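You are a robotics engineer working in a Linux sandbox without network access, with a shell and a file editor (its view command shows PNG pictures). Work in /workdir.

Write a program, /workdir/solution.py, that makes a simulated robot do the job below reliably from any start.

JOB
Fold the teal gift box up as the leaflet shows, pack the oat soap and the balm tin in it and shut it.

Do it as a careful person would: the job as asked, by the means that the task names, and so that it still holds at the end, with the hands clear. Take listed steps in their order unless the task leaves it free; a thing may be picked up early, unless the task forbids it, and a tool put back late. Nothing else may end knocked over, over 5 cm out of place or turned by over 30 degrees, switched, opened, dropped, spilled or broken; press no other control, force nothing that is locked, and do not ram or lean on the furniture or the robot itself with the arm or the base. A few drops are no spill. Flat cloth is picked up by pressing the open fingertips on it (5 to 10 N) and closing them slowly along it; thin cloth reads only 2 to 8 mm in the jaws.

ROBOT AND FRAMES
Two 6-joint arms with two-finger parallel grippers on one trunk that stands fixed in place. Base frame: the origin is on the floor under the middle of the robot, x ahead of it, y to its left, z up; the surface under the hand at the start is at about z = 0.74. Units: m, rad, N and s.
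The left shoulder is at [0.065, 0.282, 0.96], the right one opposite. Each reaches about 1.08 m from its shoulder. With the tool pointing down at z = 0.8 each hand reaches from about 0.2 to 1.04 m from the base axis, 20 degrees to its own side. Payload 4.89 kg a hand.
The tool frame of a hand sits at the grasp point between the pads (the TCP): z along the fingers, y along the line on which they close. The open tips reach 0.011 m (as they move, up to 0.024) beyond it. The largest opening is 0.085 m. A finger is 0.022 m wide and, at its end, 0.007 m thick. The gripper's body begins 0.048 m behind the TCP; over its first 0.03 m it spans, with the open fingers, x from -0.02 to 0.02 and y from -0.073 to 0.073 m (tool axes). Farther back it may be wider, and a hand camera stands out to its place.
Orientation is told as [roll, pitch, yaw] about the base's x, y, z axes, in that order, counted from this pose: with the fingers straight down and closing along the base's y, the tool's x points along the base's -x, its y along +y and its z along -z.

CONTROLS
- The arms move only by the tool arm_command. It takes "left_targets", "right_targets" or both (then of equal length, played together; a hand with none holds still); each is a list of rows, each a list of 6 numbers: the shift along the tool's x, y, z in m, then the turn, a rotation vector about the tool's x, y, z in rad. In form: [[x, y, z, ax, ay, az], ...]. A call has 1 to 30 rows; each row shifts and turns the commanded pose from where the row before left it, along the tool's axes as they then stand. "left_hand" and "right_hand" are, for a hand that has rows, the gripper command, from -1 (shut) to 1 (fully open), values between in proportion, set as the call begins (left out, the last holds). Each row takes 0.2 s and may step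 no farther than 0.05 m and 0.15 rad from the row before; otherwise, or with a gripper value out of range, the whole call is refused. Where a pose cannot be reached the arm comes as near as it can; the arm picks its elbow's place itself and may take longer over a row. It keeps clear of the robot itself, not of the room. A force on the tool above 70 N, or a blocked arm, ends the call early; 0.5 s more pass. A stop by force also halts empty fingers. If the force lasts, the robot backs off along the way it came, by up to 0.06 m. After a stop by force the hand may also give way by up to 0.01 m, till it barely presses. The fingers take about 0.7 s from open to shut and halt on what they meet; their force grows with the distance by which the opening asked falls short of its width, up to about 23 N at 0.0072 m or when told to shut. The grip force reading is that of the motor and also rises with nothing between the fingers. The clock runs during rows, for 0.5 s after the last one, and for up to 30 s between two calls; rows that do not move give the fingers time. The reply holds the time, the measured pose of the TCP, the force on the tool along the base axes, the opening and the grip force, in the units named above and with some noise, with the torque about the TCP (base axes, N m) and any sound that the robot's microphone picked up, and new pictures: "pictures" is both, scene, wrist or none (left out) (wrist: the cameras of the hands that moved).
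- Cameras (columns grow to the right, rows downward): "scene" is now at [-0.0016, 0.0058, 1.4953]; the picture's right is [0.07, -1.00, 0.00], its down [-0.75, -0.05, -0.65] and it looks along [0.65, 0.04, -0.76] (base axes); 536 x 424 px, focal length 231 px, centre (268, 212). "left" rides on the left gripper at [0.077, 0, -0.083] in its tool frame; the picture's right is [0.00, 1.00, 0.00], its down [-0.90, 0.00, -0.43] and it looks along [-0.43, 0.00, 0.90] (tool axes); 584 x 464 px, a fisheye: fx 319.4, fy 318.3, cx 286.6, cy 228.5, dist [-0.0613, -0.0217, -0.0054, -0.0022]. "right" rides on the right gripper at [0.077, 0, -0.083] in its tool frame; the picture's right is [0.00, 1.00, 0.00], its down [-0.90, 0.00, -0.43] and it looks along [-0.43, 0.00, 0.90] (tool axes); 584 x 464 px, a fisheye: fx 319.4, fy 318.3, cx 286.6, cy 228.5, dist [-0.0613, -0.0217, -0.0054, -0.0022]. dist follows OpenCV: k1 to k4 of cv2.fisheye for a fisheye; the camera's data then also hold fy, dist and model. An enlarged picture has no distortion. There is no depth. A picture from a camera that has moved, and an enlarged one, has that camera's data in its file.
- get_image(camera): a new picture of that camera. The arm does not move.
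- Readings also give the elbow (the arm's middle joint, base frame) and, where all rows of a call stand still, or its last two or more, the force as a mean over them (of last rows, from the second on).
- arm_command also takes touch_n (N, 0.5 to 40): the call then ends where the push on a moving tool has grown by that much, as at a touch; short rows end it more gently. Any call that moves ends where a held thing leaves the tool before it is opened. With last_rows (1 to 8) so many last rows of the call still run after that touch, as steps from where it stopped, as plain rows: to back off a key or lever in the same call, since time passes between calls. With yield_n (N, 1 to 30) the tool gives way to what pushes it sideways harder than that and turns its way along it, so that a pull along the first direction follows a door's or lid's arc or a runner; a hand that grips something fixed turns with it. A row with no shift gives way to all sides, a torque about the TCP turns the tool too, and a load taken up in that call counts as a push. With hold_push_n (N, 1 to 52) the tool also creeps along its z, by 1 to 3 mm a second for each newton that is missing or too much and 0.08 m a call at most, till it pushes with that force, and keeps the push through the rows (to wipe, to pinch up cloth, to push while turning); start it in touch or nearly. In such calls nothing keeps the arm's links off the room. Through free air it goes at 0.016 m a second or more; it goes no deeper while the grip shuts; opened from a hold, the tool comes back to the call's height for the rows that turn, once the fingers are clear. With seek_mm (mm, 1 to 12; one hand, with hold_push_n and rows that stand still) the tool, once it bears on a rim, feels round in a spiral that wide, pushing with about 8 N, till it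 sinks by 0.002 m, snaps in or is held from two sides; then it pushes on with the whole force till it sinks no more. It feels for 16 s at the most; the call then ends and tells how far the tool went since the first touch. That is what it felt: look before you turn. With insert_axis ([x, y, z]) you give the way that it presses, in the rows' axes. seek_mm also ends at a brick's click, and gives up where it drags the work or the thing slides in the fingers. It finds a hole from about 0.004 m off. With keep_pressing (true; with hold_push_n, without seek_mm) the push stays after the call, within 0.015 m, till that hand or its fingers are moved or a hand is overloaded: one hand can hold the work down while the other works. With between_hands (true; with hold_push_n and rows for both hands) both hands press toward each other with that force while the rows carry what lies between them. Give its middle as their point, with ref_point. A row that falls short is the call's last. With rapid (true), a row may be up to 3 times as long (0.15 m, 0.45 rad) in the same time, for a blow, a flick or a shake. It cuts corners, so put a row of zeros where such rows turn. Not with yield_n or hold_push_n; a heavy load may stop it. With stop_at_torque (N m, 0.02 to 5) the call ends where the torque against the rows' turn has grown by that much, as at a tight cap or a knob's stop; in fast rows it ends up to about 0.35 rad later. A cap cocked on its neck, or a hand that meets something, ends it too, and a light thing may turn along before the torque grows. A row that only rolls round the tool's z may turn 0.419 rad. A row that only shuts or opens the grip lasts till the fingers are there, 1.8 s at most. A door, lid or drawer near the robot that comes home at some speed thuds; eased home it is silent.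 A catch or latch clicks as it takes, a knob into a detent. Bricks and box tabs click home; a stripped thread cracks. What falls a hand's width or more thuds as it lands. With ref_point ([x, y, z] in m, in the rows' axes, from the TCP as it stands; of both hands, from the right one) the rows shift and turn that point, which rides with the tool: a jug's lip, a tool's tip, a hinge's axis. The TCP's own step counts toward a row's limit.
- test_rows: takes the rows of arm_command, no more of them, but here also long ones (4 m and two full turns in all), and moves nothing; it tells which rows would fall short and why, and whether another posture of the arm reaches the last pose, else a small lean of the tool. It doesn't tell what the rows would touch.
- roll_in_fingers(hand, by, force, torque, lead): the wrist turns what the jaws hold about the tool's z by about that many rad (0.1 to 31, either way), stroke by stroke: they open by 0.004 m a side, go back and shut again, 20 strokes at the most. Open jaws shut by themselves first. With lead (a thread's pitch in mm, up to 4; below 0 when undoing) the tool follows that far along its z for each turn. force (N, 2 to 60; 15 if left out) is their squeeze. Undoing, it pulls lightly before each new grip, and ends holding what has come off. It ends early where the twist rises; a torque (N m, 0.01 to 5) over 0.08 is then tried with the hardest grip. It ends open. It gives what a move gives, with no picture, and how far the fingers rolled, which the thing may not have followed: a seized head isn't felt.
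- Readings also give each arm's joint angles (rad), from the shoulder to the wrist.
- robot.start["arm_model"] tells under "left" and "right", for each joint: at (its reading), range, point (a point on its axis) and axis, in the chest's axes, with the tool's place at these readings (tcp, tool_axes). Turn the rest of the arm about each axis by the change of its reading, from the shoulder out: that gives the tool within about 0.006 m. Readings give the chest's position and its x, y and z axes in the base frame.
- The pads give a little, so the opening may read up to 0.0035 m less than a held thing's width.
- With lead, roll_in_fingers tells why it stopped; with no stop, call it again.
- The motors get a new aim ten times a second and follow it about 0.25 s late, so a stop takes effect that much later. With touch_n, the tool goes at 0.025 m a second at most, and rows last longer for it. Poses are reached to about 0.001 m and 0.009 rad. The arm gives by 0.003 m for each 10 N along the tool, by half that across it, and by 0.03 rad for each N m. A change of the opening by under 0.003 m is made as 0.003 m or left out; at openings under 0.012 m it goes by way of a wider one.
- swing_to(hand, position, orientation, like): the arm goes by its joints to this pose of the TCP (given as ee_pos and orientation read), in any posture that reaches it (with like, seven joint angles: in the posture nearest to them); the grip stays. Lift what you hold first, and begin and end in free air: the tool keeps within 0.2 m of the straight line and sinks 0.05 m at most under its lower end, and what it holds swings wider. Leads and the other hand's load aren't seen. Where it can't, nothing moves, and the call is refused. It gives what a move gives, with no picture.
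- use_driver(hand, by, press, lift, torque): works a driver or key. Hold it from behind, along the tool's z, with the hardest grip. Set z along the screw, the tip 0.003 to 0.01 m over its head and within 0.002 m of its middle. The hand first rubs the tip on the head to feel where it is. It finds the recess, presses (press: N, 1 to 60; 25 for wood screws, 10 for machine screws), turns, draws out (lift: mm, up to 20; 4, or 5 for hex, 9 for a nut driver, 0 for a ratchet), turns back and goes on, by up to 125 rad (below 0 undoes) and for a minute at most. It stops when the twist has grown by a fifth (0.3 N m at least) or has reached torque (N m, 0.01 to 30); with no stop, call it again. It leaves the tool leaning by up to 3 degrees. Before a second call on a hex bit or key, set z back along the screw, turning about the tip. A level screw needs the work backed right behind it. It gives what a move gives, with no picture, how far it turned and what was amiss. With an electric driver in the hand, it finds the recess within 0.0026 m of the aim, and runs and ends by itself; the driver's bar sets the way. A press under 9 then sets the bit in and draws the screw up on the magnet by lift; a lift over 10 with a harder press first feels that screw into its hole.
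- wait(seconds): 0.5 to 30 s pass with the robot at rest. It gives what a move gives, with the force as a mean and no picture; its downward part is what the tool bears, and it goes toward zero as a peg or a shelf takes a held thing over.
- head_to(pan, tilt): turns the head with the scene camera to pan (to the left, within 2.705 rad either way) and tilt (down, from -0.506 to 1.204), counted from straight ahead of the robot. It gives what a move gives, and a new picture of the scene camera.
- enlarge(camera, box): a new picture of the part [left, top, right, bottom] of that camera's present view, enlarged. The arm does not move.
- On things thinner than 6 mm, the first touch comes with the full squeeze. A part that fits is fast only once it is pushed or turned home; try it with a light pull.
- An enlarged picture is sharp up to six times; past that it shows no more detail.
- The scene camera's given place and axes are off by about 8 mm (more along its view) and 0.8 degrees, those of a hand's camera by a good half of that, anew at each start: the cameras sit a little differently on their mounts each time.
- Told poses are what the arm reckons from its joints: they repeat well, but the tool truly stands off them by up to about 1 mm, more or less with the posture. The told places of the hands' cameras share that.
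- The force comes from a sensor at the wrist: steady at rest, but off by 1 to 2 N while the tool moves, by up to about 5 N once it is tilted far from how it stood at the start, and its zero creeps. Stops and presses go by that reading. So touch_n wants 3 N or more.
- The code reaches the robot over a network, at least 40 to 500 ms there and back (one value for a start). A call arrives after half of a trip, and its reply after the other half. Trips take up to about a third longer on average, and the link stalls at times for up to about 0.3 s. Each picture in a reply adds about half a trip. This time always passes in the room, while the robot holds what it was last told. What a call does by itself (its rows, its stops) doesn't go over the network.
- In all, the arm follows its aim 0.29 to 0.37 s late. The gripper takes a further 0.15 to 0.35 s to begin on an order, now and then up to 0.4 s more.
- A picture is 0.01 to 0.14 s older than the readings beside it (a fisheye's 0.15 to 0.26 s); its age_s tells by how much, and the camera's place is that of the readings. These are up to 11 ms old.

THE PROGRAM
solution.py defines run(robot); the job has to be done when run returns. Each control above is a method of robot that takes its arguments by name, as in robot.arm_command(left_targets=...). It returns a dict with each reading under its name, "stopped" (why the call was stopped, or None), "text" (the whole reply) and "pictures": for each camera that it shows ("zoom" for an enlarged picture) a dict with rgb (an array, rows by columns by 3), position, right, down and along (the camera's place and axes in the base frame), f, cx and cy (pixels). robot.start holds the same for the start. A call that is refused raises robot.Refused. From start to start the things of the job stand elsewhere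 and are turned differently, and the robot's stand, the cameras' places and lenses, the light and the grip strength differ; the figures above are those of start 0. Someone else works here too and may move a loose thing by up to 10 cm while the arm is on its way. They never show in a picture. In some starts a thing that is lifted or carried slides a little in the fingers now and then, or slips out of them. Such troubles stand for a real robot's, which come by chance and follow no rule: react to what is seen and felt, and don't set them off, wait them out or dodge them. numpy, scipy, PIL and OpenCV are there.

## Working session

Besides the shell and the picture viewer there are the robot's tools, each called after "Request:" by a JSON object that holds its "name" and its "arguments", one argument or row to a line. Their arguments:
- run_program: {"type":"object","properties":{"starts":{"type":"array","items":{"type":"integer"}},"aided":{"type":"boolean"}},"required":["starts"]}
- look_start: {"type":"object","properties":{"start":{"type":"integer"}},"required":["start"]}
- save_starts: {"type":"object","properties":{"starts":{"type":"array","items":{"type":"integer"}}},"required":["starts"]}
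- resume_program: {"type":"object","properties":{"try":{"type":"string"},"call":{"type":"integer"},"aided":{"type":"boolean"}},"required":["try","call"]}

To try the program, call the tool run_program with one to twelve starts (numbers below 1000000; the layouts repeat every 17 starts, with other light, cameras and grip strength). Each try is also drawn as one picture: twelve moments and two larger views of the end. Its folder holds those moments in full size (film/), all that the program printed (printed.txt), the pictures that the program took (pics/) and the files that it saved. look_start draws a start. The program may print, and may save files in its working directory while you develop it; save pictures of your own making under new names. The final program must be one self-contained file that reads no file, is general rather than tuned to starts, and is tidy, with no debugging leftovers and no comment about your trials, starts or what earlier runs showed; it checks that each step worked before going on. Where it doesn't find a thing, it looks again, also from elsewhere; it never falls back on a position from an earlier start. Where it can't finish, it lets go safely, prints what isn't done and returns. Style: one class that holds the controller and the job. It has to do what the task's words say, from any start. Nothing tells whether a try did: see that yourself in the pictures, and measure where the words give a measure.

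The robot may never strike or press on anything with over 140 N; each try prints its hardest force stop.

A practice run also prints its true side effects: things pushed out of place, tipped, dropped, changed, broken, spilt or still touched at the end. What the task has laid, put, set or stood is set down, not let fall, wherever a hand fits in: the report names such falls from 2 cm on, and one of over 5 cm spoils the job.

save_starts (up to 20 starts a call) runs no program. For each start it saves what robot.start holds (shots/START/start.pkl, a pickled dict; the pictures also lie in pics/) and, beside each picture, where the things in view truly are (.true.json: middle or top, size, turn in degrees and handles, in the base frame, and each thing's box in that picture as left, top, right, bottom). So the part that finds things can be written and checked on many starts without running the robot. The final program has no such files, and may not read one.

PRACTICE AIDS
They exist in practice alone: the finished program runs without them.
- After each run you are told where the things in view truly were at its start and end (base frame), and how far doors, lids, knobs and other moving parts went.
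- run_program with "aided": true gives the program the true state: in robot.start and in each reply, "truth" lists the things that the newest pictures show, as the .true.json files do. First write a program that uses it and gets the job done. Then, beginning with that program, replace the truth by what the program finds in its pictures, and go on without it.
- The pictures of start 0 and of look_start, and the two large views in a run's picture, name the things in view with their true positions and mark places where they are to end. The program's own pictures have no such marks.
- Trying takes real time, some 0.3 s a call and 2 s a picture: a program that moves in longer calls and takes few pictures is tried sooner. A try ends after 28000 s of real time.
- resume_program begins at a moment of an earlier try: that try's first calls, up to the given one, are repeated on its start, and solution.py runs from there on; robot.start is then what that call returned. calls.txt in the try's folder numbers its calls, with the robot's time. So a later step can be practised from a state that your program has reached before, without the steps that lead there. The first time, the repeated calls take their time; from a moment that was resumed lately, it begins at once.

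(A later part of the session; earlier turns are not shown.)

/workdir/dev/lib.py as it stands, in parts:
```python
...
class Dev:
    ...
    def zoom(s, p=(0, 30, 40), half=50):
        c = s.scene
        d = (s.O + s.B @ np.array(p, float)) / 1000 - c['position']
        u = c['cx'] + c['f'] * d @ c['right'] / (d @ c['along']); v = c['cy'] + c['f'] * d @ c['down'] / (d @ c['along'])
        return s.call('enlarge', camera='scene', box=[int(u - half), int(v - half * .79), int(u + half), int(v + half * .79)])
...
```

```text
truly, parts that move: teal gift box left inner wall turns from 90 (shut) to 0 (open) degrees: 0 at the start, 0 to 100 on the way, 86.1 at the end; teal gift box left wall top turns from 90 (shut) to 0 (open) degrees: 0 at the start, -0.1 to 98.6 on the way, 93.3 at the end; teal gift box left outer wall turns from 90 (shut) to 0 (open) degrees: -0 at the start, -0.4 to 90.4 on the way, 89.6 at the end; teal gift box left back ear turns from 90 (shut) to 0 (open) degrees: 0 at the start, -24.8 to 142.7 on the way, 89.5 at the end; teal gift box right front ear turns from 90 (shut) to 0 (open) degrees: -0 at the start, -21.6 to 147.5 on the way, 89.5 at the end; teal gift box front wall turns from 90 (shut) to 0 (open) degrees: 0 at the start, 0 to 144.2 on the way, 89.2 at the end; teal gift box left front ear turns from 90 (shut) to 0 (open) degrees: -0 at the start, -21.6 to 146.2 on the way, 89.5 at the end; teal gift box left lid wing turns from 90 (shut) to 0 (open) degrees: 0 at the start, 0 to 150.2 on the way, 89.2 at the end
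The box is folded, packed and shut.

start 139: the program ran to its end; ended at 828 s after 382 calls; force stops 0; side effects: none; picture: runs/069_start139/film.png
truly, at the start (base frame, m): teal gift box middle [0.607, 0.072, 0.741], turned -122.0 degrees; oat soap middle [0.835, 0.294, 0.749], turned 167.0 degrees; teal gift box inside top [0.611, 0.07, 0.743], turned -122.0 degrees; balm tin middle [0.736, -0.237, 0.749], turned 42.0 degrees; teal gift box left front ear middle [0.597, 0.213, 0.741], turned to -0.0 degrees (shut 90.0, open 0.0); teal gift box left inner wall middle [0.712, 0.236, 0.741], turned to 0.0 degrees (shut 90.0, open 0.0); teal gift box left wall top middle [0.693, 0.207, 0.741], turned to 0.0 degrees (shut 90.0, open 0.0); teal gift box right lid wing middle [0.694, -0.108, 0.741], turned to 0.0 degrees (shut 90.0, open 0.0); teal gift box left outer wall middle [0.674, 0.177, 0.741], turned to -0.0 degrees (shut 90.0, open 0.0); teal gift box right back ear middle [0.617, -0.069, 0.741], turned to 0.0 degrees (shut 90.0, open 0.0); teal gift box front wall middle [0.535, 0.118, 0.741], turned to 0.0 degrees (shut 90.0, open 0.0); teal gift box right inner wall middle [0.503, -0.092, 0.741], turned to 0.0 degrees (shut 90.0, open 0.0); teal gift box right wall top middle [0.522, -0.063, 0.741], turned to 0.0 degrees (shut 90.0, open 0.0); teal gift box right outer wall middle [0.54, -0.034, 0.741], turned to -0.0 degrees (shut 90.0, open 0.0); teal gift box lid middle [0.75, -0.019, 0.741], turned to -0.0 degrees (shut 90.0, open 0.0); teal gift box tuck flap middle [0.818, -0.062, 0.741], turned to -0.0 degrees (shut 90.0, open 0.0)
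truly, at the end (base frame, m): teal gift box middle [0.558, -0.001, 0.741], turned -90.0 degrees; oat soap middle [0.564, 0.04, 0.752], turned 175.0 degrees; teal gift box left wall top middle [0.557, 0.09, 0.804], turned to 92.9 degrees (shut 90.0, open 0.0); teal gift box right wall top middle [0.558, -0.091, 0.804], turned to 93.2 degrees (shut 90.0, open 0.0); teal gift box left outer wall middle [0.557, 0.093, 0.773], turned to 89.6 degrees (shut 90.0, open 0.0); teal gift box right front ear middle [0.528, -0.091, 0.772], turned to 89.5 degrees (shut 90.0, open 0.0); teal gift box right outer wall middle [0.558, -0.094, 0.773], turned to 89.6 degrees (shut 90.0, open 0.0); teal gift box left lid wing middle [0.558, 0.082, 0.78], turned to 89.0 degrees (shut 90.0, open 0.0); teal gift box right lid wing middle [0.559, -0.083, 0.78], turned to 89.0 degrees (shut 90.0, open 0.0); teal gift box left inner wall middle [0.557, 0.086, 0.773], turned to 86.4 degrees (shut 90.0, open 0.0); teal gift box right inner wall middle [0.558, -0.087, 0.773], turned to 86.2 degrees (shut 90.0, open 0.0); teal gift box lid middle [0.558, -0.001, 0.803], turned to 90.7 degrees (shut 90.0, open 0.0); teal gift box tuck flap middle [0.506, -0.001, 0.773], turned to 88.9 degrees (shut 90.0, open 0.0); teal gift box front wall middle [0.503, -0.001, 0.773], turned to 89.2 degrees (shut 90.0, open 0.0); teal gift box back wall middle [0.611, 0.0, 0.773], turned to 91.2 degrees (shut 90.0, open 0.0)
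truly, parts that move: teal gift box left front ear turns from 90 (shut) to 0 (open) degrees: -0 at the start, -23.9 to 147.8 on the way, 89.5 at the end; teal gift box left inner wall turns from 90 (shut) to 0 (open) degrees: 0 at the start, 0 to 107.4 on the way, 86.4 at the end; teal gift box left wall top turns from 90 (shut) to 0 (open) degrees: 0 at the start, -0.2 to 98.6 on the way, 92.9 at the end; teal gift box right lid wing turns from 90 (shut) to 0 (open) degrees: 0 at the start, 0 to 149.3 on the way, 89 at the end; teal gift box left outer wall turns from 90 (shut) to 0 (open) degrees: -0 at the start, -0 to 90.4 on the way, 89.6 at the end; teal gift box right back ear turns from 90 (shut) to 0 (open) degrees: 0 at the start, -23.7 to 144.9 on the way, 89.5 at the end; teal gift box front wall turns from 90 (shut) to 0 (open) degrees: 0 at the start, 0 to 145 on the way, 89.2 at the end; teal gift box right inner wall turns from 90 (shut) to 0 (open) degrees: 0 at the start, 0 to 108.8 on the way, 86.2 at the end
The box is folded, packed and shut.
```

```bash
cd /workdir; cp dev/main.py dev/main_069.py; python3 - <<'E'
from PIL import Image, ImageDraw
import glob
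runs=sorted(glob.glob('runs/069_start*'))
W,H=228,180
s=Image.new('RGB',(6*W,4*H))
for k,r in enumerate(runs):
    z=sorted(glob.glob(r+'/pics/*zoom.png'))
    for m,f in enumerate((z[-7],z[-1])):
        im=Image.open(f).convert('RGB').resize((W,H),Image.LANCZOS); ImageDraw.Draw(im).text((3,3),r[-3:],fill=(255,0,0))
        s.paste(im,((k%3*2+m)*W,k//3*H))
s.save('pics/s.png')
E
cmp solution.py runs/069_start139/solution.py && echo "solution.py is the one that ran"; grep -nE "truth|open\(|imwrite|pickle|TODO|debug|start [0-9]" solution.py; grep -n "print(" solution.py; python3 -m pyflakes solution.py 2>&1 | head; cat runs/069_start*/printed.txt | sort | uniq -c
```

```text
solution.py is the one that ran
1148:        print(f'Trying again: {trouble}')
1226:            print('The box is folded, packed and shut.')
1228:            print(f'Stopped, as {why}. Not done: ' + ', '.join(name for name, _ in steps) + '.')
1232:                print(f'The hands are not clear: {trouble}')
python3.13: No module named pyflakes
     12 The box is folded, packed and shut.
      1 Trying again: the oat soap has slid down in the fingers
```

View /workdir/pics/s.png

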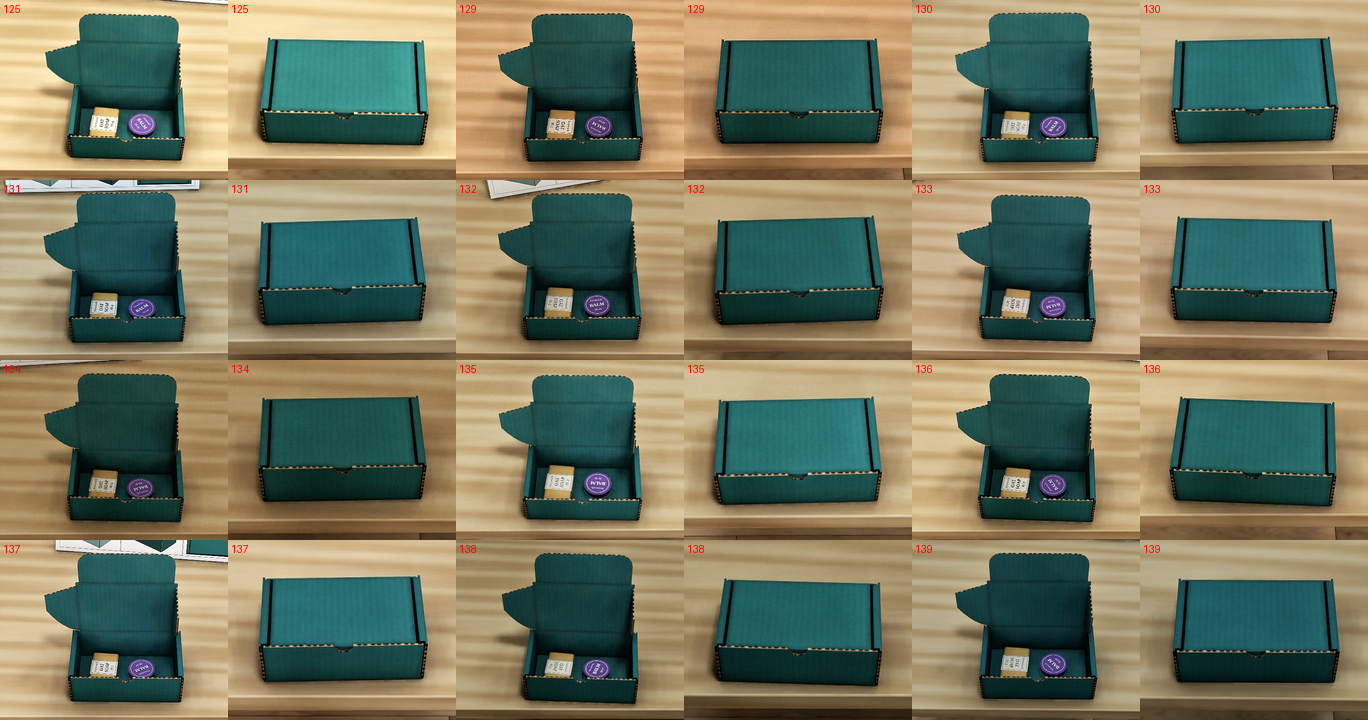

